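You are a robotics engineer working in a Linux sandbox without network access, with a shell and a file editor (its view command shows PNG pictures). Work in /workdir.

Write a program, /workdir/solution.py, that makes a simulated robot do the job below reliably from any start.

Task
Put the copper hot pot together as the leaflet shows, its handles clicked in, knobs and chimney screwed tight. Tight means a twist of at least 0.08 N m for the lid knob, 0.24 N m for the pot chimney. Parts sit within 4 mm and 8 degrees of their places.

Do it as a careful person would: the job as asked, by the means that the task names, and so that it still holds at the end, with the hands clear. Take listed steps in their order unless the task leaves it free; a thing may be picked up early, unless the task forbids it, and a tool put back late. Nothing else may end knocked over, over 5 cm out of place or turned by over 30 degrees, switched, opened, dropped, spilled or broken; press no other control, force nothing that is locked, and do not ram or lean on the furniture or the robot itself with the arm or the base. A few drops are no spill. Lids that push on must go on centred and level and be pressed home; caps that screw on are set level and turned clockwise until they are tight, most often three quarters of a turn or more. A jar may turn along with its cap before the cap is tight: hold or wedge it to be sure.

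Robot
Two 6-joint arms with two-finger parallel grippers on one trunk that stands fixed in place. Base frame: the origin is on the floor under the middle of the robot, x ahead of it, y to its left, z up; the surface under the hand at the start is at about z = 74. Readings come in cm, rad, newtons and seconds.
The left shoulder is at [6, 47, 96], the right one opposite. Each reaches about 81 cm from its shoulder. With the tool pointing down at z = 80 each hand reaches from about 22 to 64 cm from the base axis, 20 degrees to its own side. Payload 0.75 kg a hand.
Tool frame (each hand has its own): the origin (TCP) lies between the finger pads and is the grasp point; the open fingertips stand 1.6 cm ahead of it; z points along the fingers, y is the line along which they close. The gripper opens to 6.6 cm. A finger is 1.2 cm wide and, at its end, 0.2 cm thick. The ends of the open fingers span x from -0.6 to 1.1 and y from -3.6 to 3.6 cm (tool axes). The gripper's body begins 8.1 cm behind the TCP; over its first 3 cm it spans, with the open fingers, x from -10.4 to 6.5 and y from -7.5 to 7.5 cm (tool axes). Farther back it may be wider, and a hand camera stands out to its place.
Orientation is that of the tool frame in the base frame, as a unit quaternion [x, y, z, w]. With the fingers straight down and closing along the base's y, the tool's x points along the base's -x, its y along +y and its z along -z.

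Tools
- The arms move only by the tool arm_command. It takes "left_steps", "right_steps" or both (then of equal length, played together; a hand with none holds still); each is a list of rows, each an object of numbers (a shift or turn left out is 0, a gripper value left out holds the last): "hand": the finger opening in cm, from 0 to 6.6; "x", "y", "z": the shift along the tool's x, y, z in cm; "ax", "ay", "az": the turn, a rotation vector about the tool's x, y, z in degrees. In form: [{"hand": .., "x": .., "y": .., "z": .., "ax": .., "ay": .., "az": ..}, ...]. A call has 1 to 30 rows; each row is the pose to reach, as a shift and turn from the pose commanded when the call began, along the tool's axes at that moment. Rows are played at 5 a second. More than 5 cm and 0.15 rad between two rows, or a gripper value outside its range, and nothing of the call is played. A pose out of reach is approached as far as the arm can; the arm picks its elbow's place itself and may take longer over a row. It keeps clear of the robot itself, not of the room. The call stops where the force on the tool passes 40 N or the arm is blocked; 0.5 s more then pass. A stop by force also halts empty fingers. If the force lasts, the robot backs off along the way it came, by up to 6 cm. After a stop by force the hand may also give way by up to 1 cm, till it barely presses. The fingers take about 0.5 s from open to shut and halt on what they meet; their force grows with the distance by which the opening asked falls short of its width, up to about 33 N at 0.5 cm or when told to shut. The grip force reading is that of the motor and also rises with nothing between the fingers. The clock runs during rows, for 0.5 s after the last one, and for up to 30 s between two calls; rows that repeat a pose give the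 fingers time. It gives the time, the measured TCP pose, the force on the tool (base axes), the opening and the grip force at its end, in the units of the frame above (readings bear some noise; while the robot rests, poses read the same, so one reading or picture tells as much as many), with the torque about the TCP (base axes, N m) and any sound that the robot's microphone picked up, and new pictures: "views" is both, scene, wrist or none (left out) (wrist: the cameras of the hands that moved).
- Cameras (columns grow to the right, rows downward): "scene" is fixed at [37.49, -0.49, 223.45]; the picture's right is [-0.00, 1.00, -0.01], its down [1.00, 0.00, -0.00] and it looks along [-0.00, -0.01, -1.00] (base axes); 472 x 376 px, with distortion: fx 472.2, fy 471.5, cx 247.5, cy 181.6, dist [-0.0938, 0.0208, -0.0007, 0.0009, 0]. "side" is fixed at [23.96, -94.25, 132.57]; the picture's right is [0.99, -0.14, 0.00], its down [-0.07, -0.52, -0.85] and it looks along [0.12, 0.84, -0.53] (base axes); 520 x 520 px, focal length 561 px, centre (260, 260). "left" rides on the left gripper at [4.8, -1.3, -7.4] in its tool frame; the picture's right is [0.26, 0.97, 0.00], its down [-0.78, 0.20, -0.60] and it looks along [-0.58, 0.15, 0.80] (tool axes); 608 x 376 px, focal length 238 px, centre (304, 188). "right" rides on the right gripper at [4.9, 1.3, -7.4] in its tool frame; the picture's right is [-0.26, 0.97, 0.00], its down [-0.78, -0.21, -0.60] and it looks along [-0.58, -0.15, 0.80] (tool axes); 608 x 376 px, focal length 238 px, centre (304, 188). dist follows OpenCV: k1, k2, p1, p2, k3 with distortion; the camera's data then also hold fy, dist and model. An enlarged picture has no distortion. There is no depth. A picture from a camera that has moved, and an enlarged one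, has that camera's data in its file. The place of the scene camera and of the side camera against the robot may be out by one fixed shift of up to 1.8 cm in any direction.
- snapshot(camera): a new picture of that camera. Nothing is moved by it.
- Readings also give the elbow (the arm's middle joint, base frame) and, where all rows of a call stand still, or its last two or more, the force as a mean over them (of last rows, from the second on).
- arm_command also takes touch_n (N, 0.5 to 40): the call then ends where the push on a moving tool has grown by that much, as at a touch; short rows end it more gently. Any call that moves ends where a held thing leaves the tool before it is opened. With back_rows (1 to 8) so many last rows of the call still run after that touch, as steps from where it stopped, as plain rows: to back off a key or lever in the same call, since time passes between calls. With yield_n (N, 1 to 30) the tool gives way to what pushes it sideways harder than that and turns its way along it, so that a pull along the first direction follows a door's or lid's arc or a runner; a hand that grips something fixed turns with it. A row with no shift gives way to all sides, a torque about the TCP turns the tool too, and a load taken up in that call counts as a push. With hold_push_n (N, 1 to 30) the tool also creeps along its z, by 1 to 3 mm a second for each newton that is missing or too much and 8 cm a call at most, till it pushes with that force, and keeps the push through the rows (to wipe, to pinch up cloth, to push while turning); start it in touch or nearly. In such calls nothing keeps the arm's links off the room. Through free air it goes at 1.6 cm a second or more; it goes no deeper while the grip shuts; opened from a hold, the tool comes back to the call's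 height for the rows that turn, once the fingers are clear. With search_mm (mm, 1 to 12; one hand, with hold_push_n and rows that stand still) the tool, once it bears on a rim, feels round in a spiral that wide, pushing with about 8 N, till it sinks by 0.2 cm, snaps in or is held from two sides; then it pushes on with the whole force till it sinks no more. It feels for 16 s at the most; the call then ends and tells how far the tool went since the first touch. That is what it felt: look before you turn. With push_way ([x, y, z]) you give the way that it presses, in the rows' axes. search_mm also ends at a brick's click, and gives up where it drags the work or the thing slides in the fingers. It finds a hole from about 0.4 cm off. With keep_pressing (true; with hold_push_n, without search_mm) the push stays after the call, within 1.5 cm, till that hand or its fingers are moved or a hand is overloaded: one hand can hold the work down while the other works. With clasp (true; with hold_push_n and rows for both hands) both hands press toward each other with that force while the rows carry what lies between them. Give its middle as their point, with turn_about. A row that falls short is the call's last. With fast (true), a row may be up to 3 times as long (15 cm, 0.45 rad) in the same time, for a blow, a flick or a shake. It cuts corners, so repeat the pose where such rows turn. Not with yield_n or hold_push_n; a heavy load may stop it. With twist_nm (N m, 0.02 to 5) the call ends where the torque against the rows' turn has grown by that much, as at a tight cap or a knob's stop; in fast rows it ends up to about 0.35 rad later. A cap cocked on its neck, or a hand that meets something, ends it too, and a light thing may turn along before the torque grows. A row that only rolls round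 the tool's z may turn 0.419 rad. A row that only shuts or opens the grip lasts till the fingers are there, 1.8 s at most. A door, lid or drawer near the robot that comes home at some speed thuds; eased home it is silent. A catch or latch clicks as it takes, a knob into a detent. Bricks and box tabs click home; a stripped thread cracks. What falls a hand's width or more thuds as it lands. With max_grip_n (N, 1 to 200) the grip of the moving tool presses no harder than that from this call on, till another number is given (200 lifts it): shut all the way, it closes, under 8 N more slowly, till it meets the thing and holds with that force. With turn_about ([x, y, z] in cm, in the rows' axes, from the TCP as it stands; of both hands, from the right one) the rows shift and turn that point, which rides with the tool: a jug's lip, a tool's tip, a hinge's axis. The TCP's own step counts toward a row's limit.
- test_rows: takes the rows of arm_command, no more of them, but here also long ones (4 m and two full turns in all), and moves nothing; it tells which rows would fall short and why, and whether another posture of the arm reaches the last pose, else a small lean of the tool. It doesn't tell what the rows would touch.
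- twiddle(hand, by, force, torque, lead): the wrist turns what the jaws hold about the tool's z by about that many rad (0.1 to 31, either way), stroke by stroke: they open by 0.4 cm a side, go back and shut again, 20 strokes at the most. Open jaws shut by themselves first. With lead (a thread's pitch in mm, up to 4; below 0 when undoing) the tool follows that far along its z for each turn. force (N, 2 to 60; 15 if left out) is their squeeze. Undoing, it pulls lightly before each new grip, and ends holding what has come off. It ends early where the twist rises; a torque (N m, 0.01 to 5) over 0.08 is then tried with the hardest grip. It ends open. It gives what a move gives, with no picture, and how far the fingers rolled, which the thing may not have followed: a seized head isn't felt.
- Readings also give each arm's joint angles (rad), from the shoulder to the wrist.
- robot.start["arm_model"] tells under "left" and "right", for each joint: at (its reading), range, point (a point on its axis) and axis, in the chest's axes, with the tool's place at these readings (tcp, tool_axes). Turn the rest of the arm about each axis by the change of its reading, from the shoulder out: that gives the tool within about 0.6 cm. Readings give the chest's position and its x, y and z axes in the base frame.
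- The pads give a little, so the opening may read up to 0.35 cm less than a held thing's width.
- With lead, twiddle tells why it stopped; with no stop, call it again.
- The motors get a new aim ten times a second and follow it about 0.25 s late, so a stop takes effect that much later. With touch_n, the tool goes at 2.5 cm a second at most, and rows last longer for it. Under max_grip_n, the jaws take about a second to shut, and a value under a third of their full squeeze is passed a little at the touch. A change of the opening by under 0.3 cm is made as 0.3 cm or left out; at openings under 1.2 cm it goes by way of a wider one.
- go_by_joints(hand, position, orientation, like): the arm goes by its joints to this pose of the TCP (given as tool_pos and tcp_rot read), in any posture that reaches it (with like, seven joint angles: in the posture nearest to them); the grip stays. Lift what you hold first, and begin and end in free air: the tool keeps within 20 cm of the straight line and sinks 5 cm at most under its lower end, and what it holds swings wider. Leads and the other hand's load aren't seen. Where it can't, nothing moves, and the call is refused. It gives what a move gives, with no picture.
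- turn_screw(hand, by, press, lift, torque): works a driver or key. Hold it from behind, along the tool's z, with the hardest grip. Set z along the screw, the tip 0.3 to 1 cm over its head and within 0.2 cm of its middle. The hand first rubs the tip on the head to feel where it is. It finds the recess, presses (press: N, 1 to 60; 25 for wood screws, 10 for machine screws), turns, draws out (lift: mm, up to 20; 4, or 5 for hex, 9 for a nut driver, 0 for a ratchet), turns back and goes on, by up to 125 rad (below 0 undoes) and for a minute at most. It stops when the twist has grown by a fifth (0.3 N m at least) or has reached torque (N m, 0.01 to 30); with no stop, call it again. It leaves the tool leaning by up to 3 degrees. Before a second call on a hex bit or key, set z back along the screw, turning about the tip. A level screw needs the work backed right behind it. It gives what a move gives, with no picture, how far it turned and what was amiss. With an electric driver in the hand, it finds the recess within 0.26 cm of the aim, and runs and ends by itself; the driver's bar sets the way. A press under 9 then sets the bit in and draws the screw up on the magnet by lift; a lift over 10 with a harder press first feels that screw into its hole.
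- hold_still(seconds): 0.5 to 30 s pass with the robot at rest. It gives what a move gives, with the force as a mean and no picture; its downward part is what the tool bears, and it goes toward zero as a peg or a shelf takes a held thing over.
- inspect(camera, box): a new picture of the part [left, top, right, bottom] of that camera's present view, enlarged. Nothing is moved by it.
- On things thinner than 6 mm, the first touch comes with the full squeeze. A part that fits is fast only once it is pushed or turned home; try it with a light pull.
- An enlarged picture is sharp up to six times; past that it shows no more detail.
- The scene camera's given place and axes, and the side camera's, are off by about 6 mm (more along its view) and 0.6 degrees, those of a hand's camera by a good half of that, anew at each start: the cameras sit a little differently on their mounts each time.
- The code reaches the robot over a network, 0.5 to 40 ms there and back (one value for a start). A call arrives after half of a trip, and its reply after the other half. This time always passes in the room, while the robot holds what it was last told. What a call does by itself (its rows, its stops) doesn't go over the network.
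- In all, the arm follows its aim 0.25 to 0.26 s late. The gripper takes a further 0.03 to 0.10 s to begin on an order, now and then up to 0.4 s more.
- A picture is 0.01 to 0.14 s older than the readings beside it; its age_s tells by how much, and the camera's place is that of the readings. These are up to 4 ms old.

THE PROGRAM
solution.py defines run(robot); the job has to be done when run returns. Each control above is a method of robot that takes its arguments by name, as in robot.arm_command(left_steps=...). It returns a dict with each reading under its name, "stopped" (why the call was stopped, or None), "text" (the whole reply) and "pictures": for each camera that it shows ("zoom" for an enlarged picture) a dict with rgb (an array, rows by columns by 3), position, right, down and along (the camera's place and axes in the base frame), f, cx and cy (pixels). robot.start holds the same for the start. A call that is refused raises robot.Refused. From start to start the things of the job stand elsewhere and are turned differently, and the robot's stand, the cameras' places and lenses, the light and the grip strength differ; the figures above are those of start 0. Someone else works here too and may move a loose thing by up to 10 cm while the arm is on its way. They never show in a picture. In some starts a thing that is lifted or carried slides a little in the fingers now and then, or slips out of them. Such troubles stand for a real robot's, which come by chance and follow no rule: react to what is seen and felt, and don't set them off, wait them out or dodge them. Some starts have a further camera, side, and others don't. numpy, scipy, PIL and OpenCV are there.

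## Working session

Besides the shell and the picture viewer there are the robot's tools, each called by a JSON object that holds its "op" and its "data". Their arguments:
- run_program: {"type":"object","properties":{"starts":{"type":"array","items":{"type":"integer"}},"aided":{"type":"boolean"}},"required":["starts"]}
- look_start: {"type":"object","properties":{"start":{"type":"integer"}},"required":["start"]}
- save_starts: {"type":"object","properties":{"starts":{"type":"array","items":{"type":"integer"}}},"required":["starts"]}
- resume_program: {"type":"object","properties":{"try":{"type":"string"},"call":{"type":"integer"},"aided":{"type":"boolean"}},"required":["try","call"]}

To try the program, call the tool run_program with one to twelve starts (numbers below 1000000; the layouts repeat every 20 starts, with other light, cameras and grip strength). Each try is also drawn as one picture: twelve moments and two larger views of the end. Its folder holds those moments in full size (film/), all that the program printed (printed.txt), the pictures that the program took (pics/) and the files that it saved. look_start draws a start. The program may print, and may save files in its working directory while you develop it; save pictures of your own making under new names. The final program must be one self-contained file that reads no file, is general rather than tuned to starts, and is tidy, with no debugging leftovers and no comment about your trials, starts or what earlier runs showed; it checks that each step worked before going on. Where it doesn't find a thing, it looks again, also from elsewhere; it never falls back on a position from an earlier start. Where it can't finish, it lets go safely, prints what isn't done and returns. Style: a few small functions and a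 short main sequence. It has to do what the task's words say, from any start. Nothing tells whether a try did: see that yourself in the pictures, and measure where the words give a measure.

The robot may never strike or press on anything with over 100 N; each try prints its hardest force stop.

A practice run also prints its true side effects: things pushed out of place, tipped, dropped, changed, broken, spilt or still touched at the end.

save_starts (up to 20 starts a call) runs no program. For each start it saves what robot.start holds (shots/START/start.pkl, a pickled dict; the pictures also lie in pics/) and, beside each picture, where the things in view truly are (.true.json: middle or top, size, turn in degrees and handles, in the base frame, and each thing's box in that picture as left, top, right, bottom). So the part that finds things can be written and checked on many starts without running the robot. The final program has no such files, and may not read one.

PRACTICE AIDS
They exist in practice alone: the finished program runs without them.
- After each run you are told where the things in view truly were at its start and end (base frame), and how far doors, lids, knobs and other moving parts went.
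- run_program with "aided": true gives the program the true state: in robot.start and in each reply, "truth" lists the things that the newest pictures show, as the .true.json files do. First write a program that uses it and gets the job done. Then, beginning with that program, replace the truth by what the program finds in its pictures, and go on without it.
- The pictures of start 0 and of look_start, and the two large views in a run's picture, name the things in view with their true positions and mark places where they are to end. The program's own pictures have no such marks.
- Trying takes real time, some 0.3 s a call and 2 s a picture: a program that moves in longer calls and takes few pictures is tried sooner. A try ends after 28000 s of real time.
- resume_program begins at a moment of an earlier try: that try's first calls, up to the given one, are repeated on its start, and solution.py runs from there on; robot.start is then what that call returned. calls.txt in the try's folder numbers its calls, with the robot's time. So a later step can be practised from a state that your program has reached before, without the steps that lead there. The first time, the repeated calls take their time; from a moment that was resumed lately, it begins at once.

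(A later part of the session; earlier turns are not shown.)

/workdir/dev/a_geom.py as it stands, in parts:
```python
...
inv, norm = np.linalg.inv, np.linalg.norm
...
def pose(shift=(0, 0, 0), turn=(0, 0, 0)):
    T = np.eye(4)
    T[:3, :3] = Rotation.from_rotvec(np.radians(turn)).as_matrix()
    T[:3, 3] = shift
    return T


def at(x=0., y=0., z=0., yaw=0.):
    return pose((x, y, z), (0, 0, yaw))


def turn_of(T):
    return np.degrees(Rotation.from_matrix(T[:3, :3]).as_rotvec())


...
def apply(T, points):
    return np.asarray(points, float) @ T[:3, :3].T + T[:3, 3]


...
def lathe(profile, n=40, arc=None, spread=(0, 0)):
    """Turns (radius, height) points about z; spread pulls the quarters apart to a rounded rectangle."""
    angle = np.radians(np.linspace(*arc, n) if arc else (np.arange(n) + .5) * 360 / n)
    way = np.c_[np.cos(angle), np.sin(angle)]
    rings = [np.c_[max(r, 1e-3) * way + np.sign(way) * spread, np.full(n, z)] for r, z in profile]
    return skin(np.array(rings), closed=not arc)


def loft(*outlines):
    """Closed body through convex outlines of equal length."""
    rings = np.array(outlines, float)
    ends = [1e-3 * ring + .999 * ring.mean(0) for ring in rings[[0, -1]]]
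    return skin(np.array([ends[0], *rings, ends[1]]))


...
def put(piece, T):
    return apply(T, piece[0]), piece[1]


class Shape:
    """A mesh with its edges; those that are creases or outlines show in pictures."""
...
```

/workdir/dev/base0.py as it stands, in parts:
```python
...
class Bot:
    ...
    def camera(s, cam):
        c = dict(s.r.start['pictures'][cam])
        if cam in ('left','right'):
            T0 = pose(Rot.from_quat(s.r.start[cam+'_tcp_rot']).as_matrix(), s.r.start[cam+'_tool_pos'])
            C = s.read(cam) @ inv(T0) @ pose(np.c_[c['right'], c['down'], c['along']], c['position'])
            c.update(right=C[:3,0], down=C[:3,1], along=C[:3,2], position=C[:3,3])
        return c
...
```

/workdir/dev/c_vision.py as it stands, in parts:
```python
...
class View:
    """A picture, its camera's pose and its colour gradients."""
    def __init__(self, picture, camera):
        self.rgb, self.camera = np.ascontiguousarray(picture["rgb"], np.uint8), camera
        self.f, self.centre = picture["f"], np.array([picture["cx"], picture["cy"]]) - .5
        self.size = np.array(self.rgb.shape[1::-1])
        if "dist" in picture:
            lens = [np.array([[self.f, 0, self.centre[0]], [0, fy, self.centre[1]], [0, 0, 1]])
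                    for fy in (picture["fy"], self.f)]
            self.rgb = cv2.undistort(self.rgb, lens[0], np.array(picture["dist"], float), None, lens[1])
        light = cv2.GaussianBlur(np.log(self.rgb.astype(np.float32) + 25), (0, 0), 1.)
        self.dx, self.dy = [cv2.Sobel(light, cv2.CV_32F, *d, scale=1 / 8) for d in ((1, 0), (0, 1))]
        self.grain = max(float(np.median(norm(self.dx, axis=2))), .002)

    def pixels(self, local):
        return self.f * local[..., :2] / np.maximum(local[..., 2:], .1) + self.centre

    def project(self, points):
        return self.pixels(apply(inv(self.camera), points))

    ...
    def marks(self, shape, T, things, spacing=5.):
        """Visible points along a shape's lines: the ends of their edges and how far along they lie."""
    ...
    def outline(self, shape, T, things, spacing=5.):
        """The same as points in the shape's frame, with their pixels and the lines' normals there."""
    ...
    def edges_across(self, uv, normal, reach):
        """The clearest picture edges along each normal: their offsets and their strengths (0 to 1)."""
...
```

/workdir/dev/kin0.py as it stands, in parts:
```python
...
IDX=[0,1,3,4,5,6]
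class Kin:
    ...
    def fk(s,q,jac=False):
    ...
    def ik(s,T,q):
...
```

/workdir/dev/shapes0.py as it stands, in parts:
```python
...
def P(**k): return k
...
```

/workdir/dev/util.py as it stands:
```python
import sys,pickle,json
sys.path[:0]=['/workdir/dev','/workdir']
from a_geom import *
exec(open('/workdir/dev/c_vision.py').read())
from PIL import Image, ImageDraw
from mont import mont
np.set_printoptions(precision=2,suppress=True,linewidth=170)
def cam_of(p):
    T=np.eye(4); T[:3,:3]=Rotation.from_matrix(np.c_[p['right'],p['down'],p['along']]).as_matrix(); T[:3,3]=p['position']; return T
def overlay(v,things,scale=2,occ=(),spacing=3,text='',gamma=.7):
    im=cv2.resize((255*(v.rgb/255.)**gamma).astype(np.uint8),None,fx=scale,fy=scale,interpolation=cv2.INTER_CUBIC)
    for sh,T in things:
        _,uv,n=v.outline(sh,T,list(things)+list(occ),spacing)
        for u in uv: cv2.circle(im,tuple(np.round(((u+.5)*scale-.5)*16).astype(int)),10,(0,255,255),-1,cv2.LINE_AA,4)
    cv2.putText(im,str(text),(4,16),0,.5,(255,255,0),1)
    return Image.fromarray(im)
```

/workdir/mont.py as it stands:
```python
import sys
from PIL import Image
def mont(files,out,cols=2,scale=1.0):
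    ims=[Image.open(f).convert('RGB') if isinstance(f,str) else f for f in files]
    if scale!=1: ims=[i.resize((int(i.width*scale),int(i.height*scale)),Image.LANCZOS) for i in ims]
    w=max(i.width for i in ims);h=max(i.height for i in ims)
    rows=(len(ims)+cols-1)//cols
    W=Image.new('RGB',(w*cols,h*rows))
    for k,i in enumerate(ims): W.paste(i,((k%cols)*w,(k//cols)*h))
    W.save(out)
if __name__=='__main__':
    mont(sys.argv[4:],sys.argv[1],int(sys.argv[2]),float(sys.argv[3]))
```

{"op": "run_program", "data": {"starts": [0,3], "aided": true}}

```text
start 0: the program ran to its end; ended at 67 s after 65 calls; force stops 0; side effects: none; picture: runs/005_start0/film.png
truly, at the start (base frame, cm): copper hot pot middle [44.5, -8.0, 81.2], turned -90.0 degrees; ash pan middle [27.5, 16.5, 76.0], turned -180.0 degrees; fire grate middle [34.2, -31.0, 78.5], turned -93.0 degrees; charcoal stick middle [33.8, -40.0, 78.1], turned -93.0 degrees; broth divider middle [31.1, -52.0, 76.9], turned -93.0 degrees; broth divider middle [35.1, -52.2, 76.9], turned -93.0 degrees; broth divider middle [39.1, -52.4, 76.9], turned -93.0 degrees; broth divider middle [43.1, -52.6, 76.9], turned -93.0 degrees; half lid middle [37.5, 17.5, 75.9], turned -90.0 degrees; half lid middle [50.3, 17.5, 75.9], turned -90.0 degrees; draught pipe middle [55.6, -33.1, 76.9], turned -93.0 degrees; damper cap middle [52.1, -42.9, 76.1], turned -93.0 degrees; loop handle middle [42.0, 34.5, 77.3], turned -90.0 degrees; loop handle middle [51.0, 34.5, 77.3], turned -90.0 degrees; lid knob middle [27.0, 34.5, 75.7], turned -90.0 degrees; lid knob middle [33.0, 34.5, 75.7], turned -90.0 degrees
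truly, at the end (base frame, cm): copper hot pot middle [44.5, -8.0, 81.2], turned -90.0 degrees; ash pan middle [27.5, 16.5, 76.0], turned -180.0 degrees; fire grate middle [34.2, -31.0, 78.5], turned -93.0 degrees; charcoal stick middle [33.8, -40.0, 78.1], turned -93.0 degrees; broth divider middle [31.1, -52.0, 76.9], turned -93.0 degrees; broth divider middle [35.1, -52.2, 76.9], turned -93.0 degrees; broth divider middle [39.1, -52.4, 76.9], turned -93.0 degrees; broth divider middle [43.1, -52.6, 76.9], turned -93.0 degrees; half lid middle [37.5, 17.5, 75.9], turned -90.0 degrees; half lid middle [50.3, 17.5, 75.9], turned -90.0 degrees; draught pipe middle [55.6, -33.1, 76.9], turned -93.0 degrees; damper cap middle [52.1, -42.9, 76.1], turned -93.0 degrees; loop handle middle [42.0, 34.5, 77.3], turned -90.0 degrees; loop handle middle [51.0, 34.5, 77.3], turned -90.0 degrees; lid knob middle [27.0, 34.5, 75.7], turned -90.0 degrees; lid knob middle [33.0, 34.5, 75.7], turned -90.0 degrees

start 3: the program ran to its end; ended at 69 s after 65 calls; force stops 0; side effects: none; picture: runs/005_start3/film.png
truly, at the start (base frame, cm): copper hot pot middle [49.5, -3.0, 81.2], turned -90.0 degrees; ash pan middle [32.5, 21.5, 76.0], turned -180.0 degrees; fire grate middle [37.7, -25.1, 78.5], turned -100.0 degrees; charcoal stick middle [36.2, -33.9, 78.1], turned -100.0 degrees; broth divider middle [32.3, -45.6, 76.9], turned -100.0 degrees; broth divider middle [36.2, -46.2, 76.9], turned -100.0 degrees; broth divider middle [40.1, -46.9, 76.9], turned -100.0 degrees; broth divider middle [44.1, -47.6, 76.9], turned -100.0 degrees; half lid middle [42.4, 22.5, 75.9], turned -90.0 degrees; half lid middle [55.2, 22.5, 75.9], turned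 -90.0 degrees; draught pipe middle [58.8, -29.6, 76.9], turned -100.0 degrees; damper cap middle [54.2, -39.0, 76.1], turned -100.0 degrees; loop handle middle [47.0, 39.5, 77.3], turned -90.0 degrees; loop handle middle [56.0, 39.5, 77.3], turned -90.0 degrees; lid knob middle [32.0, 39.5, 75.7], turned -90.0 degrees; lid knob middle [38.0, 39.5, 75.7], turned -90.0 degrees
truly, at the end (base frame, cm): copper hot pot middle [49.5, -3.0, 81.2], turned -90.0 degrees; ash pan middle [32.5, 21.5, 76.0], turned -180.0 degrees; fire grate middle [37.7, -25.1, 78.5], turned -100.0 degrees; charcoal stick middle [36.2, -33.9, 78.1], turned -100.0 degrees; broth divider middle [32.3, -45.6, 76.9], turned -100.0 degrees; broth divider middle [36.2, -46.2, 76.9], turned -100.0 degrees; broth divider middle [40.1, -46.9, 76.9], turned -100.0 degrees; broth divider middle [44.1, -47.6, 76.9], turned -100.0 degrees; half lid middle [42.4, 22.5, 75.9], turned -90.0 degrees; half lid middle [55.2, 22.5, 75.9], turned -90.0 degrees; draught pipe middle [58.8, -29.6, 76.9], turned -100.0 degrees; damper cap middle [54.2, -39.0, 76.1], turned -100.0 degrees; loop handle middle [47.0, 39.5, 77.3], turned -90.0 degrees; loop handle middle [56.0, 39.5, 77.3], turned -90.0 degrees; lid knob middle [32.0, 39.5, 75.7], turned -90.0 degrees; lid knob middle [38.0, 39.5, 75.7], turned -90.0 degrees
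```

```bash
cd /workdir; ls -la --time-style=full-iso runs/005*/log.pkl runs/006*/log.pkl runs/005*/solution.py runs/006*/solution.py
```

```text
-rw-r--r-- 1 agent agent 44199306 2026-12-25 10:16:26.239880952 +0000 runs/005_start0/log.pkl
-rw-r--r-- 1 agent agent     5043 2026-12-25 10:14:08.384991873 +0000 runs/005_start0/solution.py
-rw-r--r-- 1 agent agent 44199898 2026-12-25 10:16:28.763880838 +0000 runs/005_start3/log.pkl
-rw-r--r-- 1 agent agent     5043 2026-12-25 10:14:09.169564396 +0000 runs/005_start3/solution.pyls: cannot access 'runs/006*/log.pkl': No such file or directory
ls: cannot access 'runs/006*/solution.py': No such file or directory
```

```bash
cd /workdir; df -h . | tail -1; python3 - <<'E'
import sys; sys.path.insert(0,'dev')
from kin0 import *
np.set_printoptions(precision=1,suppress=True,linewidth=170)
L=pickle.load(open('runs/005_start0/log.pkl','rb'))
k=Kin(L[0]['reply'],'right'); qp=None
f=lambda a:' '.join('%6.1f'%x for x in a)
for l in L[2:-6]:
    if l['name'] in('arm_command','go_by_joints','hold_still'):
        r=l['reply']; q=np.array(r['right_joint angles'])[IDX]
        qc=k.ik(l['cmd']['right'],q); T,J=k.fk(q,True)
        print(l['tag'].ljust(4),'dq',f((qc-qp)[[0,1,2,4]]*1000) if qp is not None else '','| err',f((q-qc)*1000),'| xyz',f(10*(r['right_tool_pos']-l['cmd']['right'][:3,3])),'|F',f(r['right_ft_force'])); qp=qc
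E
```

```text
/dev/vda        252G  1.7G   80G   2% /
     dq  | err    6.7   34.7   -1.1   -0.6   -0.6    3.6 | xyz   -0.5    2.1  -12.2 |F    8.7   10.1    2.1
big  dq  -23.6  517.4 -725.7  208.4 | err   -0.7   -2.7   27.6    1.4  -10.0   -1.9 | xyz   -2.2   -3.0   -7.3 |F  -11.3  -12.6   -4.7
big  dq   -0.0    4.7   92.1  -96.9 | err   -0.7    6.6   -9.5    1.4   10.9   -1.9 | xyz   -0.1   -0.5   -0.4 |F    0.3    1.1    3.9
hold dq   -0.0    0.0    0.0   -0.0 | err   -0.7    6.6   -2.5    1.4    5.9   -1.9 | xyz   -0.1   -0.9   -2.6 |F    0.6    1.1    4.5
hold dq   -0.0    0.0   -0.0    0.0 | err   -0.7    6.6   -1.5    1.4    4.9   -1.9 | xyz   -0.1   -1.0   -3.1 |F    0.5   -0.1    5.3
z-   dq   -0.0    1.1    8.2   -9.3 | err   -0.7    5.5   -2.7    1.4    7.1   -1.8 | xyz   -0.2   -1.1   -2.5 |F    1.5    2.1    4.7
z-   dq   -0.0    1.2    8.0   -9.2 | err   -0.7    6.3   -4.7    1.4    7.4   -1.8 | xyz    0.0   -1.1   -1.5 |F    0.4    0.5    4.6
z-   dq   -0.0    1.3    7.8   -9.1 | err   -0.7    8.9   -9.5    1.4   11.5   -1.8 | xyz    0.3   -0.5   -1.1 |F    0.9    1.0    4.8
z-   dq   -0.0    1.4    7.7   -9.1 | err   -0.7    7.5   -1.1    1.4    4.6   -1.8 | xyz    0.0   -1.1   -2.9 |F    1.7    2.6    4.0
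z-   dq   -0.0    1.5    7.5   -9.0 | err   -0.7    6.0    1.4    1.4    2.6   -1.8 | xyz   -0.3   -1.2   -2.7 |F    1.4    0.9    5.5
z-   dq   -0.0    1.6    7.3   -9.0 | err   -0.7    5.4   -2.0    1.4    4.5   -1.8 | xyz    0.0   -1.0   -2.1 |F    1.0    1.0    5.0
z+   dq    0.0   -1.6   -7.3    9.0 | err   -0.7    7.0    5.4    1.4   -2.4   -1.8 | xyz   -0.3   -1.2   -5.3 |F   -4.7   -4.6    0.6
z+   dq    0.0   -1.5   -7.5    9.0 | err   -0.7    8.5   10.9    1.4   -2.4   -1.8 | xyz   -1.4   -2.4   -7.8 |F   -9.9  -10.9   -2.9
z+   dq    0.0   -1.4   -7.7    9.1 | err   -0.7    9.9    6.5    1.4   -1.5   -1.8 | xyz   -0.7   -1.6   -6.9 |F  -11.3  -12.3   -3.9
z+   dq    0.0   -1.3   -7.8    9.1 | err   -0.7   11.3    7.3    1.4    2.4   -1.8 | xyz   -1.4   -2.1   -8.2 |F   -9.0  -10.1   -3.2
z+   dq    0.0   -1.2   -8.0    9.2 | err   -0.7   12.5    8.3    1.4    0.1   -1.8 | xyz   -1.2   -2.0   -9.0 |F   -8.5   -9.7   -3.3
z+   dq    0.0   -1.1   -8.2    9.3 | err   -0.7   13.6    9.5    1.4   -1.1   -1.9 | xyz   -1.2   -1.9   -9.9 |F   -8.9  -10.7   -2.6
z-   dq   -0.0    1.1    8.2   -9.3 | err   -0.7   14.5    1.3    1.4    7.1   -1.8 | xyz   -1.0   -1.6   -6.9 |F    0.7    0.1    2.9
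z-   dq   -0.0    1.2    8.0   -9.2 | err   -0.7   13.3   -4.7    1.4    9.4   -1.8 | xyz   -0.3   -0.9   -4.5 |F    3.1    3.1    4.3
z-   dq   -0.0    1.3    7.8   -9.1 | err   -0.7   11.9    0.5    1.4    4.5   -1.8 | xyz   -0.5   -1.2   -5.8 |F    4.3    3.4    4.7
z-   dq   -0.0    1.4    7.7   -9.1 | err   -0.7   10.5   -3.1    1.4    4.6   -1.8 | xyz   -0.4   -0.6   -4.2 |F    2.4    2.2    3.7
z-   dq   -0.0    1.5    7.5   -9.0 | err   -0.7    9.0   -3.6    1.4    6.6   -1.8 | xyz   -0.7   -0.9   -3.4 |F    2.6    2.5    4.4
z-   dq   -0.0    1.6    7.3   -9.0 | err   -0.7    7.4   -1.0    1.4    4.5   -1.8 | xyz   -0.8   -1.2   -3.4 |F    2.6    1.9    4.0
x-   dq    4.4   -8.0   13.6   -5.6 | err   -2.0   15.4   -8.6    1.4    7.2   -4.2 | xyz    0.6   -1.0   -5.1 |F    3.4    2.7    3.9
x-   dq    4.4   -7.9   13.4   -5.5 | err   -2.4   23.3  -10.0    1.4    7.7   -5.6 | xyz    1.1   -0.7   -8.5 |F    5.9    5.0    3.9
x-   dq    4.4   -7.8   13.2   -5.4 | err   -3.8   31.1   -4.2    1.4    6.0   -6.0 | xyz    0.4   -2.0  -14.0 |F    7.5    7.7    2.4
x-   dq    4.5   -7.7   12.9   -5.3 | err   -3.3   38.8  -10.1    1.4    9.3   -5.4 | xyz    0.7   -1.0  -15.8 |F    9.8    9.9    1.0
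x-   dq    4.5   -7.6   12.7   -5.1 | err   -3.8   44.4  -10.9    1.4    9.4   -6.9 | xyz    0.9   -1.7  -19.5 |F   11.6   11.1    0.2
x+   dq   -4.5    7.6  -12.7    5.1 | err    2.7   36.8    3.9    1.4    4.3   -0.4 | xyz   -2.8   -1.4  -19.5 |F    0.8    1.6   -2.2
x+   dq   -4.5    7.7  -12.9    5.3 | err    1.2   29.1    6.8    1.4    0.0    1.0 | xyz   -2.6   -1.3  -16.4 |F   -4.6   -4.4   -4.8
x+   dq   -4.4    7.8  -13.2    5.4 | err    0.6   21.3    9.0    1.4    0.7   -0.6 | xyz   -2.0   -2.0  -13.1 |F   -6.7   -6.8   -4.2
x+   dq   -4.4    7.9  -13.4    5.5 | err    2.0   13.4    8.4    1.4    0.2    0.8 | xyz   -2.2   -1.6   -9.4 |F   -8.8   -8.6   -3.2
x+   dq   -4.4    8.0  -13.6    5.6 | err    4.3    5.4   10.0    1.4   -2.5    3.2 | xyz   -3.2   -0.7   -6.2 |F  -10.9  -10.8   -2.7
y-   dq   -4.1   -8.6   14.6   -6.0 | err    3.4   16.0   -2.6    1.4    3.6    2.2 | xyz   -1.4    0.3   -6.8 |F    2.8    4.2    4.2
y-   dq   -4.1   -8.5   14.4   -5.9 | err    1.5   24.4   -2.9    1.4    4.4    2.3 | xyz   -1.3    0.3  -10.5 |F    5.7    7.3    3.5
y-   dq   -4.1   -8.4   14.1   -5.7 | err    2.6   32.8   -3.0    1.4    5.2    1.5 | xyz   -1.8    0.0  -15.0 |F    7.4    8.9    2.4
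y-   dq   -4.2   -8.2   13.9   -5.6 | err    4.8   39.0   -2.9    1.4    5.8    3.7 | xyz   -2.5    0.5  -18.4 |F    9.7   11.6    0.3
y-   dq   -4.2   -8.1   13.6   -5.5 | err    4.0   47.2   -3.5    1.4    5.3    0.9 | xyz   -2.6   -0.2  -22.4 |F   12.3   13.5    0.5
y+   dq    4.2    8.1  -13.6    5.5 | err   -0.2   39.0   10.1    1.4   -0.2   -3.3 | xyz   -2.6   -3.2  -22.2 |F    0.6    0.3   -3.8
y+   dq    4.2    8.2  -13.9    5.6 | err   -2.4   30.8   11.0    1.4   -1.8   -5.5 | xyz   -1.6   -3.2  -18.0 |F   -3.8   -4.6   -5.2
y+   dq    4.1    8.4  -14.1    5.7 | err   -3.5   22.4   12.1    1.4   -4.6   -5.7 | xyz   -1.2   -3.3  -14.5 |F   -5.9   -7.7   -4.2
y+   dq    4.1    8.5  -14.4    5.9 | err   -3.6   14.0   11.4    1.4   -1.4   -6.8 | xyz   -0.5   -3.4   -9.9 |F   -8.5  -10.0   -2.8
y+   dq    4.1    8.6  -14.6    6.0 | err   -2.7    5.4    8.0    1.4   -0.5   -5.8 | xyz   -0.8   -2.6   -5.3 |F  -10.7  -12.1   -2.6
y-   dq   -4.1   -8.6   14.6   -6.0 | err    1.4   14.0   -6.6    1.4    5.6   -1.8 | xyz   -0.8    0.4   -5.3 |F    2.6    2.7    2.7
y-   dq   -4.1   -8.5   14.4   -5.9 | err    3.5   22.4   -6.9    1.4    6.4    2.3 | xyz   -1.3    0.8   -9.3 |F    6.1    6.5    2.8
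y-   dq   -4.1   -8.4   14.1   -5.7 | err    2.6   30.8   -7.0    1.4    7.2    1.5 | xyz   -1.6    0.6  -13.5 |F    6.8    8.6    2.5
y-   dq   -4.2   -8.2   13.9   -5.6 | err    2.8   39.0   -4.9    1.4    5.8    2.7 | xyz   -2.2    0.0  -18.0 |F   10.0   10.8    1.2
y-   dq   -4.2   -8.1   13.6   -5.5 | err    4.0   47.2   -6.5    1.4    5.3    2.9 | xyz   -2.2    0.5  -21.3 |F   10.6   12.5    0.2
yaw  dq    0.1    0.3   -0.6    0.5 | err    2.0   45.8    4.0    0.0   -0.2    3.1 | xyz   -2.3   -1.7  -23.5 |F    6.4    7.3   -2.6
yaw  dq    0.2    0.2   -0.3   -0.1 | err   -0.2   43.7    4.3   -1.4    4.9    2.2 | xyz   -2.3   -2.7  -22.5 |F   -0.7   -1.0   -5.2
yaw  dq   -0.2   -0.2    0.3    0.1 | err   -0.0   41.8    6.0    2.0   -0.2   -3.9 | xyz   -2.5   -2.1  -22.8 |F    6.5    6.6   -2.5
yaw  dq   -0.1   -0.3    0.6   -0.5 | err    0.0   42.2    3.5    1.4    4.3   -4.1 | xyz   -2.9   -1.9  -21.5 |F    8.6    8.3   -1.7
yaw  dq    0.1   -0.3    0.5   -0.8 | err   -0.1   40.5   -0.1   -2.8    1.1   -2.6 | xyz   -1.2   -1.2  -20.1 |F    5.0    4.9   -3.0
yaw  dq    0.2   -0.1    0.2   -0.6 | err   -0.3   40.6    1.7   -2.5    1.7   -1.2 | xyz   -1.4   -1.4  -19.9 |F    7.1    6.7   -1.4
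yaw  dq   -0.3    0.4   -0.7    1.4 | err    0.0   39.2    2.5    1.4    2.3    6.9 | xyz   -1.8   -1.3  -19.4 |F    2.4    2.8   -3.8
away dq  257.6 -200.9  123.7   77.0 | err   -5.6   48.1   -3.3    1.3   -1.7   -6.8 | xyz    3.0    0.3  -20.7 |F    8.0   12.7    0.0
```

```bash
cd /workdir
cd dev; cat > t2.py <<'E'
from util import *
L=pickle.load(open('/workdir/runs/005_start0/log.pkl','rb'))
ims=[]
for l in [L[-6],L[-4],L[-2],L[-1]]:
    p=list(l['reply']['pictures'].values())[0]
    print(l['reply'].get('right_finger_gap'),l['reply'].get('right_finger_force'),p['f'],p['cx'],p['cy'])
    im=cv2.resize((255*(p['rgb']/255.)**.5).astype(np.uint8),None,fx=1.5,fy=1.5)
    ims.append(Image.fromarray(im))
mont(ims,'/workdir/pics/m.png',2)
E
python3 t2.py
```

```text
6.6 0.0 237.5 304.0 188.0
2.0 0.1 237.5 304.0 188.0
0.0 25.6 237.5 304.0 188.0
None None 666.5 301.2 218.9
```

View /workdir/pics/m.png

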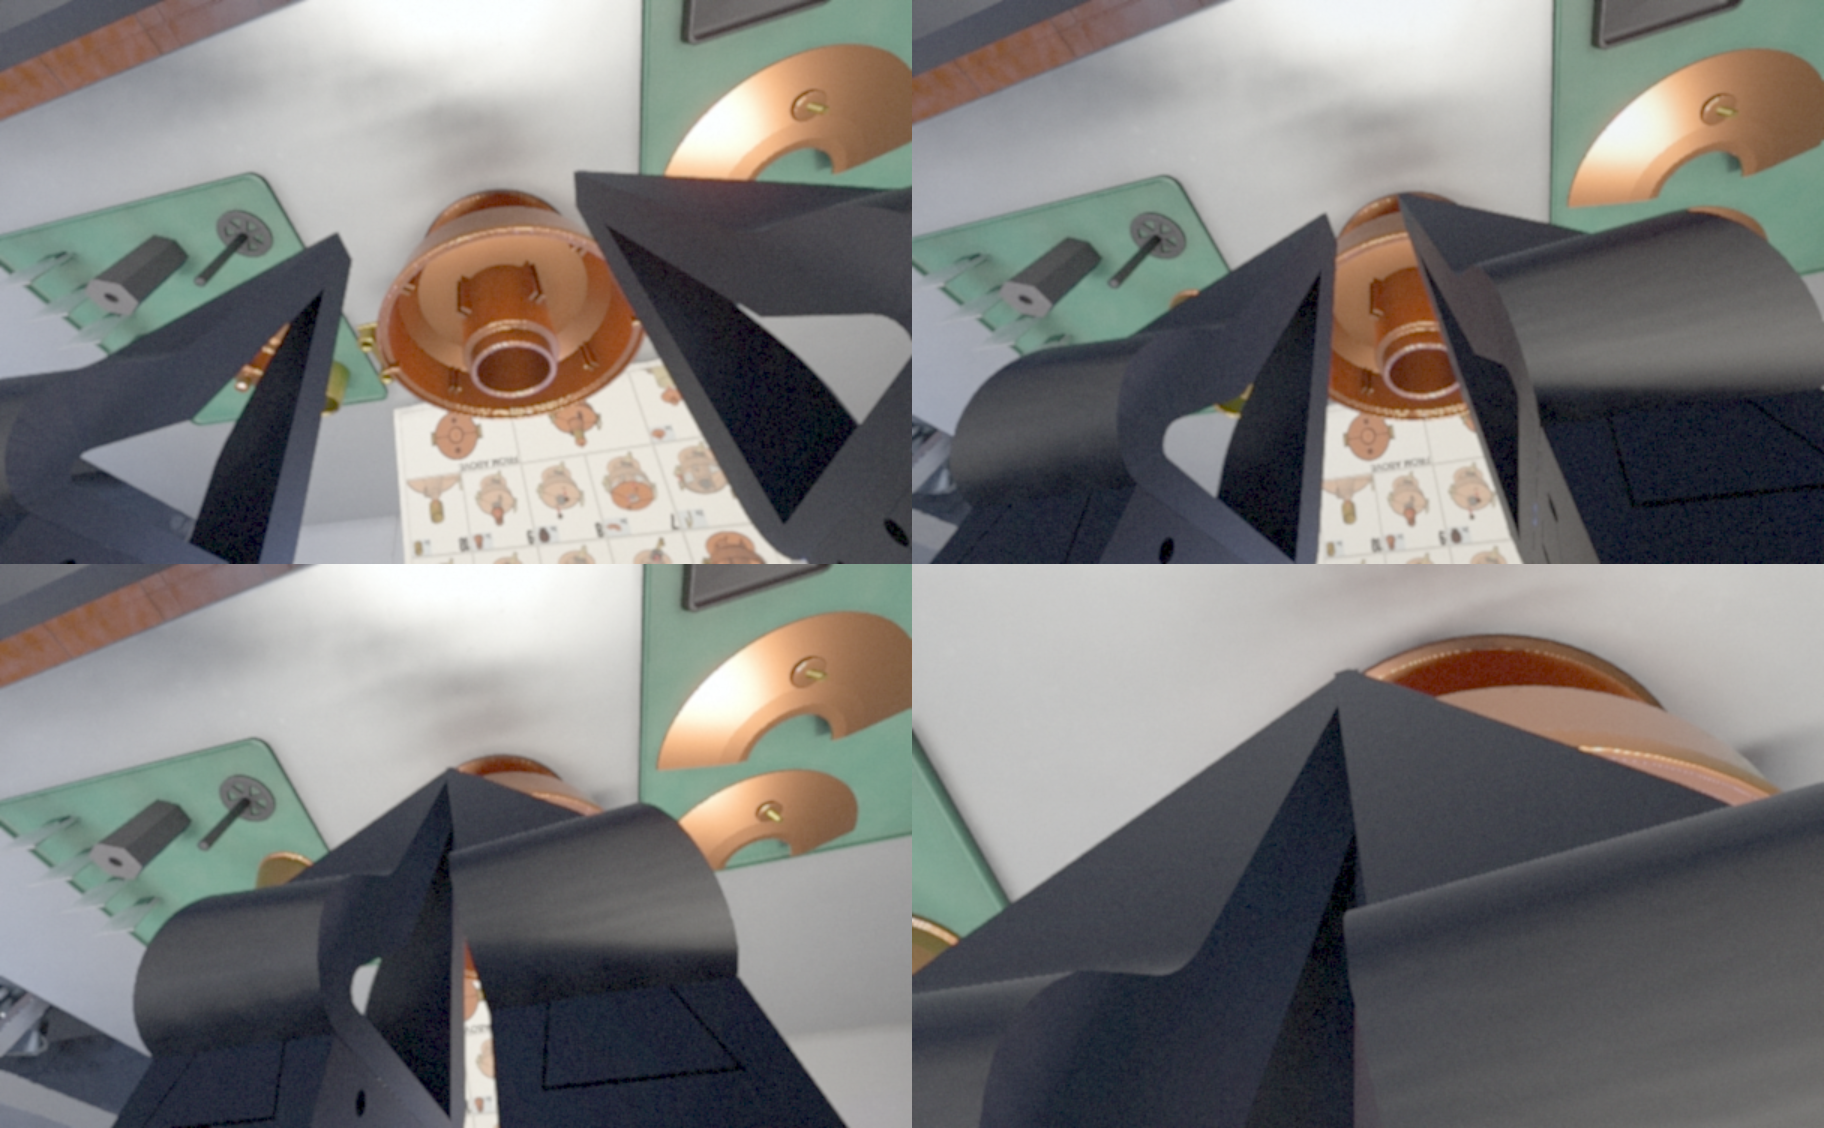

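```bash
cd /workdir/dev; cat >> c_vision.py <<'E'

    def agreement(self, uv, normal, blur):
        """How well picture edges run through these pixels, square to these normals (up to 1)."""
        if blur not in self.fields:
            xx, yy, xy = (self.dx ** 2).sum(2), (self.dy ** 2).sum(2), (self.dx * self.dy).sum(2)
            field = np.dstack([xx - yy, 2 * xy]) / (xx + yy + (4 * self.grain) ** 2)[..., None]
            field = cv2.GaussianBlur(field, (0, 0), blur) * max(1., .7 * blur)
            field /= np.maximum(1, norm(field, axis=2, keepdims=True))
            self.fields[blur] = np.pad(field, ((1, 1), (1, 1), (0, 0)))
        u, v = np.moveaxis(np.clip(np.rint(uv + 1), 0, self.size + 1).astype(int), -1, 0)
        field = self.fields[blur][v, u]
        return field[..., 0] * (normal[..., 0] ** 2 - normal[..., 1] ** 2) + field[..., 1] * 2 * normal.prod(-1)

    def pull(self, points, normal):
        """Pixels that each point moves along its normal for a cm of shift along the world's axes."""
        local = apply(inv(self.camera), points)
        slope = np.c_[normal, -(normal * local[:, :2]).sum(1) / local[:, 2]] * self.f / local[:, 2:]
        return slope @ self.camera[:3, :3].T


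def settle(J, offsets, strength, known, guess, widths):
    """Least squares in which each point takes the edges near it, more and more narrowly."""
    x = np.zeros(J.shape[1])
    for width in widths:
        liking = strength * np.exp(-.5 * ((offsets - (J @ x)[:, None]) / width) ** 2)
        total = liking.sum(1) + 1e-9
        weight = total / (total + .25) / (4 * width) ** 2
        information = J.T @ (J * weight[:, None]) + known
        x = np.linalg.solve(information, J.T @ (weight * (liking * offsets).sum(1) / total) + known @ guess)
    return x, information, total / (total + .25)


def fit(views, things, blockers, frame, spread, reaches=(8, 4, 3), motion=np.eye(4)):
    """The rigid motion that lays the things on their pictures, the share of their lines found, and its doubt.

    It is expected to stay within spread (cm and degrees) along and about the axes of frame."""
    known = np.diag(np.asarray(spread, float) ** -2.)
    for reach in reaches:
        placed = [(shape, motion @ T) for shape, T in things]
        pivot, rows = motion @ frame, []
        for view in views:
            for shape, T in placed:
                points, uv, normal = view.outline(shape, T, placed + blockers)
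                if len(points):
                    points = apply(T, points)
                    pull = view.pull(points, normal) @ pivot[:3, :3]
                    J = np.c_[pull, np.radians(np.cross(apply(inv(pivot), points), pull))]
                    rows.append((J, *view.edges_across(uv, normal, reach)))
        if not rows:
            return motion, 0., np.asarray(spread, float)
        back = inv(pivot) @ frame
        x, information, found = settle(*map(np.vstack, zip(*rows)), known, np.r_[back[:3, 3], turn_of(back)],
                                       np.geomspace(reach / 2, max(.7, reach / 6), 12))
        motion = pivot @ pose(x[:3], x[3:]) @ inv(frame)
    return motion, found.mean(), np.sqrt(np.diag(inv(information)))


def seek(view, things, blockers, motions, blur=2., most=400):
    """How well the things' lines meet picture edges after each of the rigid motions."""
    points, tangents = [], []
    for shape, T in things:
        lines, t = view.marks(shape, T, things + blockers, 4.)
        a, b = apply(T, shape.points)[lines.T]
        points.append(a + (b - a) * t)
        tangents.append((b - a) / norm(b - a, axis=1, keepdims=True))
    points, tangents = np.vstack(points), np.vstack(tangents)
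    if len(points) < 8:
        return np.zeros(len(motions))
    points, tangents = [p[::len(p) // most + 1].astype(np.float32) for p in (points, tangents)]
    scores = []
    for batch in np.array_split((inv(view.camera) @ np.array(motions)).astype(np.float32), len(motions) // 500 + 1):
        turn = batch[:, :3, :3].transpose(0, 2, 1)
        local = points @ turn + batch[:, None, :3, 3]
        uv = view.pixels(local)
        along = view.pixels(local + .05 * tangents @ turn) - uv
        normal = along[..., ::-1] * (-1, 1) / (norm(along, axis=2, keepdims=True) + 1e-9)
        scores.append(view.agreement(uv, normal, blur).mean(1))
    return np.concatenate(scores)


def lattice(frame, *axes):
    """All motions with these shifts and turns along and about the axes of frame."""
    grid = np.stack(np.meshgrid(*axes, indexing="ij"), -1).reshape(-1, 6)
    motions = np.tile(np.eye(4), (len(grid), 1, 1))
    motions[:, :3, :3] = Rotation.from_rotvec(np.radians(grid[:, 3:])).as_matrix()
    motions[:, :3, 3] = grid[:, :3]
    return frame @ motions @ inv(frame)


def span(half, step):
    n = int(np.ceil(half / step))
    return np.arange(-n, n + 1) * step
E
sed -i 's/        self.grain = max(float(np.median(norm(self.dx, axis=2))), .002)/        self.grain, self.fields = max(float(np.median(norm(self.dx, axis=2))), .002), {}/' c_vision.py
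cat >> util.py <<'E'
def tool_of(r,h):
    T=np.eye(4); T[:3,:3]=Rotation.from_quat(r[h+'_tcp_rot']).as_matrix(); T[:3,3]=r[h+'_tool_pos']; return T
def bundle(shots,models,groups,insts,free,rounds,verbose=True,spacing=4):
    """shots: dict(view, cam0, group, things=[(model, inst or None, T)], blockers=callable or list)
    groups: name -> dict(D=4x4 (camera = cam0 @ D), spread); insts: name -> dict(D, spread)
    models: name -> (fn, params); free: {model: [param names]}"""
    idx={};n=0
    for k in groups: idx['g',k]=n;n+=6
    for k in insts: idx['i',k]=n;n+=6
    for m in free:
        for k in free[m]: idx[m,k]=n;n+=1
    p0={m:dict(models[m][1]) for m in free}
    for reach in rounds:
        sh={m:f(p) for m,(f,p) in models.items()}
        dP={m:{k:(models[m][0]({**models[m][1],k:models[m][1][k]+1e-3}).points-sh[m].points)/1e-3 for k in free[m]} for m in free}
        rows=[];own=[]
        for si,s in enumerate(shots):
            v=s['view']; v.camera=s['cam0']@groups[s['group']]['D']
            pl=[(sh[m],T@insts[i]['D'] if i else T) for m,i,T in s['things']]
            s['placed']=pl; bl=s['blockers'](v) if s.get('blockers') else []; s['bl']=bl
            for (m,i,_),(shape,T) in zip(s['things'],pl):
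                lines,t=v.marks(shape,T,pl+bl,spacing)
                if s.get('keep') and len(t):
                    k=s['keep'](m,shape.points[lines[:,0]]*(1-t)+shape.points[lines[:,1]]*t); lines,t=lines[k],t[k]
                if not len(t): continue
                a,b=shape.points[lines.T]; pts=a+(b-a)*t; W=apply(T,pts); uv=v.project(W)
                al=v.project(apply(T,pts+(b-a)*1e-3))-uv; nr=al[:,::-1]*(-1,1)/(norm(al,axis=1,keepdims=True)+1e-12)
                pull=v.pull(W,nr); J=np.zeros((len(t),n))
                pc=pull@v.camera[:3,:3]; g=idx['g',s['group']]
                J[:,g:g+6]=-np.c_[pc,np.radians(np.cross(apply(inv(v.camera),W),pc))]
                po=pull@T[:3,:3]
                if i: g=idx['i',i]; J[:,g:g+6]=np.c_[po,np.radians(np.cross(pts,po))]
                for k in free.get(m,()):
                    d=dP[m][k]; J[:,idx[m,k]]=((d[lines[:,0]]*(1-t)+d[lines[:,1]]*t)*po).sum(1)
                rows.append((J,*v.edges_across(uv,nr,reach))); own+= [si]*len(t)
        known=np.zeros(n);guess=np.zeros(n)
        for tag,G in(('g',groups),('i',insts)):
            for k,g in G.items():
                j=idx[tag,k]; known[j:j+6]=np.array(g['spread'],float)**-2.; B=inv(g['D']); guess[j:j+6]=np.r_[B[:3,3],turn_of(B)]
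        for m in free:
            for k in free[m]: known[idx[m,k]]=1/.25**2; guess[idx[m,k]]=p0[m][k]-models[m][1][k]
        x,info,found=settle(*map(np.vstack,zip(*rows)),np.diag(known),guess,np.geomspace(reach/2,max(.7,reach/6),10))
        for tag,G in(('g',groups),('i',insts)):
            for k,g in G.items(): j=idx[tag,k]; g['D']=g['D']@pose(x[j:j+3],x[j+3:j+6])
        for m in free:
            for k in free[m]: models[m][1][k]+=x[idx[m,k]]
        own=np.array(own)
        if verbose: print('reach',reach,'found %.3f'%found.mean(),len(found))
    for si,s in enumerate(shots): s['found']=found[own==si].mean() if (own==si).any() else 0; s['view'].camera=s['cam0']@groups[s['group']]['D']
    sd=np.sqrt(np.diag(inv(info)))
    if verbose:
        for m in free: print(m,' '.join(f"{k}={models[m][1][k]:.3f}"+(f"(±{sd[idx[m,k]]:.2f})" if sd[idx[m,k]]>.04 else '') for k in free[m]))
E
cat > t2.py <<'E'
from util import *
L=pickle.load(open('/workdir/runs/005_start0/log.pkl','rb'))
r=L[-6]['reply']; p=r['pictures']['right']; M=inv(tool_of(r,'right'))@cam_of(p)
def bp(px,y):
    d=M[:3,:3]@np.r_[(np.array(px)/1.5-[304,188])/237.5,1]; return M[:3,3]+d*(y-M[1,3])/d[1]
for px,y in [((577,173),3.3),((577,204),3.3),((338,234),-3.3),((351,259),-3.3),((770,545),3.3),((293,563),-3.3),((770,235),3.3),((0,470),-3.3),((20,410),-3.3),((100,385),-3.3),((30,520),-3.3),((1125-912,385),-1),((1150-912,335),-1),((1130-912,475),-1),((1230-912,325),-1),((1190-912,540),-1)]: print(px,bp(px,y))
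def tri(a,ga,b,gb,s):
    ds=[M[:3,:3]@np.r_[(np.array(px)/1.5-[304,188])/237.5,1] for px in(a,b)]
    t=np.linalg.lstsq(np.c_[ds[0],-ds[1]],np.array([0,s*(ga-gb)/2,0]),rcond=None)[0]
    return M[:3,3]+ds[0]*t[0]-[0,s*ga/2,0]
print('tip',tri((338,234),6.6,(1326-912,214),2,-1),tri((577,173),6.6,(1398-912,194),2,1))
print('lobe outer',tri((1700-912,212),2,(640,803-564),0,1),tri((1824-912,395),2,(737,975-564),0,1),tri((950-912,460),2,(135,1005-564),0,-1), tri((1634-912,506),2,(546,1088-564),0,1))
E
python3 t2.py
```

```text
(577, 173) [1.12 3.3  1.17]
(577, 204) [0.19 3.3  1.37]
(338, 234) [ 0.88 -3.3   1.57]
(351, 259) [ 0.01 -3.3   1.57]
(770, 545) [-0.4   3.3  -6.03]
(293, 563) [-1.59 -3.3  -5.42]
(770, 235) [ 2.82  3.3  -4.88]
(0, 470) [ 2.83 -3.3  -5.93]
(20, 410) [ 3.08 -3.3  -5.52]
(100, 385) [ 2.73 -3.3  -4.99]
(30, 520) [ 2.35 -3.3  -6.14]
(213, 385) [ 3.23 -1.   -5.8 ]
(238, 335) [ 3.29 -1.   -5.37]
(218, 475) [ 2.81 -1.   -6.24]
(318, 325) [ 2.53 -1.   -4.47]
(278, 540) [ 1.97 -1.   -6.36]
tip [ 0.87 -0.01  1.6 ] [1.06 0.03 1.31]
lobe outer [ 3.15  2.21 -5.08] [ 2.24  2.51 -6.03] [ 2.79 -2.04 -5.86] [ 2.27  1.11 -6.54]
```

```bash
cd /workdir/dev; cat >> shapes0.py <<'E'
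def finger(p):
    blade=loft([(p['xa'],0,1.6),(p['xb'],0,1.6),(p['xb'],p['t0'],1.6),(p['xa'],p['t0'],1.6)],
               [(p['xc'],0,-4.5),(p['xd'],0,-4.5),(p['xe'],p['t1'],-4.5),(p['xf'],p['t1'],-4.5)],
               [(-2,0,-7.4),(p['bx'],0,-7.4),(p['bx'],p['by'],-7.4),(-2,p['by'],-7.4)])
    lobe=put(lathe([(0,0),(p['lr'],0),(p['lr'],p['ly']),(0,p['ly'])],24),pose((p['lx'],0,p['lz']),(-90,0,0)))
    return blade,lobe
FINGER=P(xa=.1,xb=1.,t0=.15,xc=-1.,xd=2.4,xe=2.4,xf=-1.,t1=1.7,bx=2.2,by=2.3,lr=.9,ly=2.1,lx=2.3,lz=-5.5)
def fingerp(p): return Shape(*finger(p))
def fingerm(p): return Shape(*[(v*(1,-1,1),f) for v,f in finger(p)])
E
cat > t3.py <<'E'
from util import *
import shapes0 as S
shots=[];groups={}
def add(r,h,name):
    p=r['pictures'][h]; M=inv(tool_of(r,h))@cam_of(p); g=r[h+'_finger_gap']/2
    groups.setdefault(name,dict(D=np.eye(4),spread=[.2,.2,.3,.3,.3,.3]))
    shots.append(dict(view=View(p,M),cam0=M,group=name,things=[('fp',None,at(0,g)),('fm',None,at(0,-g))],keep=lambda m,q:q[:,2]>-6.1))
for s in range(20):
    r=pickle.load(open(f'/workdir/shots/{s}/start.pkl','rb'))
    for h in('left','right'): add(r,h,(s,h))
for s in(0,3):
    L=pickle.load(open(f'/workdir/runs/005_start{s}/log.pkl','rb'))
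    for l in L[-5:-2]: add(l['reply'],'right',(s,'right'))
pp=dict(S.FINGER);pm=dict(S.FINGER)
models=dict(fp=(S.fingerp,pp),fm=(S.fingerm,pm))
bundle(shots,models,groups,{},{},[16,12,8],spacing=6)
fr=[k for k in pp if k not in('xf','bx','by')]
bundle(shots,models,groups,{},dict(fp=fr,fm=fr),[12,8,8,6,4,4,3],spacing=6)
D=np.array([np.r_[g['D'][:3,3],turn_of(g['D'])] for g in groups.values()]); print(D[0::2].mean(0),D[1::2].mean(0),D.std(0)); print(np.array([s['found'] for s in shots]))
mont([overlay(s['view'],s['placed'],1.3,gamma=.5) for s in (shots[0],shots[5],shots[-2],shots[-1])],'/workdir/pics/m.png',2)
E
time python3 t3.py
```

```text
reach 16 found 0.370 17618
reach 12 found 0.347 17443
reach 8 found 0.288 17397
reach 12 found 0.369 17361
reach 8 found 0.350 20687
reach 8 found 0.384 23776
reach 6 found 0.331 20879
reach 4 found 0.301 20811
reach 4 found 0.330 23988
reach 3 found 0.308 20957
fp xa=0.079 xb=0.933 t0=0.041 xc=-1.220 xd=2.360 xe=2.161 t1=2.724(±0.08) lr=0.845 ly=2.159 lx=2.363 lz=-5.547
fm xa=-0.080 xb=0.906 t0=0.000 xc=-1.368 xd=2.329 xe=2.273 t1=2.212(±0.07) lr=0.831 ly=1.856 lx=2.351 lz=-5.484
[ 0.04 -0.01  0.06  0.06 -0.02  0.01] [-0.   -0.05 -0.   -0.03  0.02  0.02] [0.13 0.15 0.2  0.14 0.12 0.2 ]
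[0.24 0.33 0.33 0.35 0.21 0.34 0.37 0.34 0.16 0.4  0.15 0.39 0.3  0.31 0.34 0.37 0.3  0.36 0.22 0.14 0.34 0.36 0.38 0.38 0.31 0.36 0.31 0.36 0.35 0.39 0.33 0.23 0.35
 0.39 0.11 0.39 0.15 0.24 0.36 0.39 0.3  0.26 0.3  0.3  0.23 0.3 ]
real	0m12.870s
user	0m19.275s
sys	0m1.253s
```

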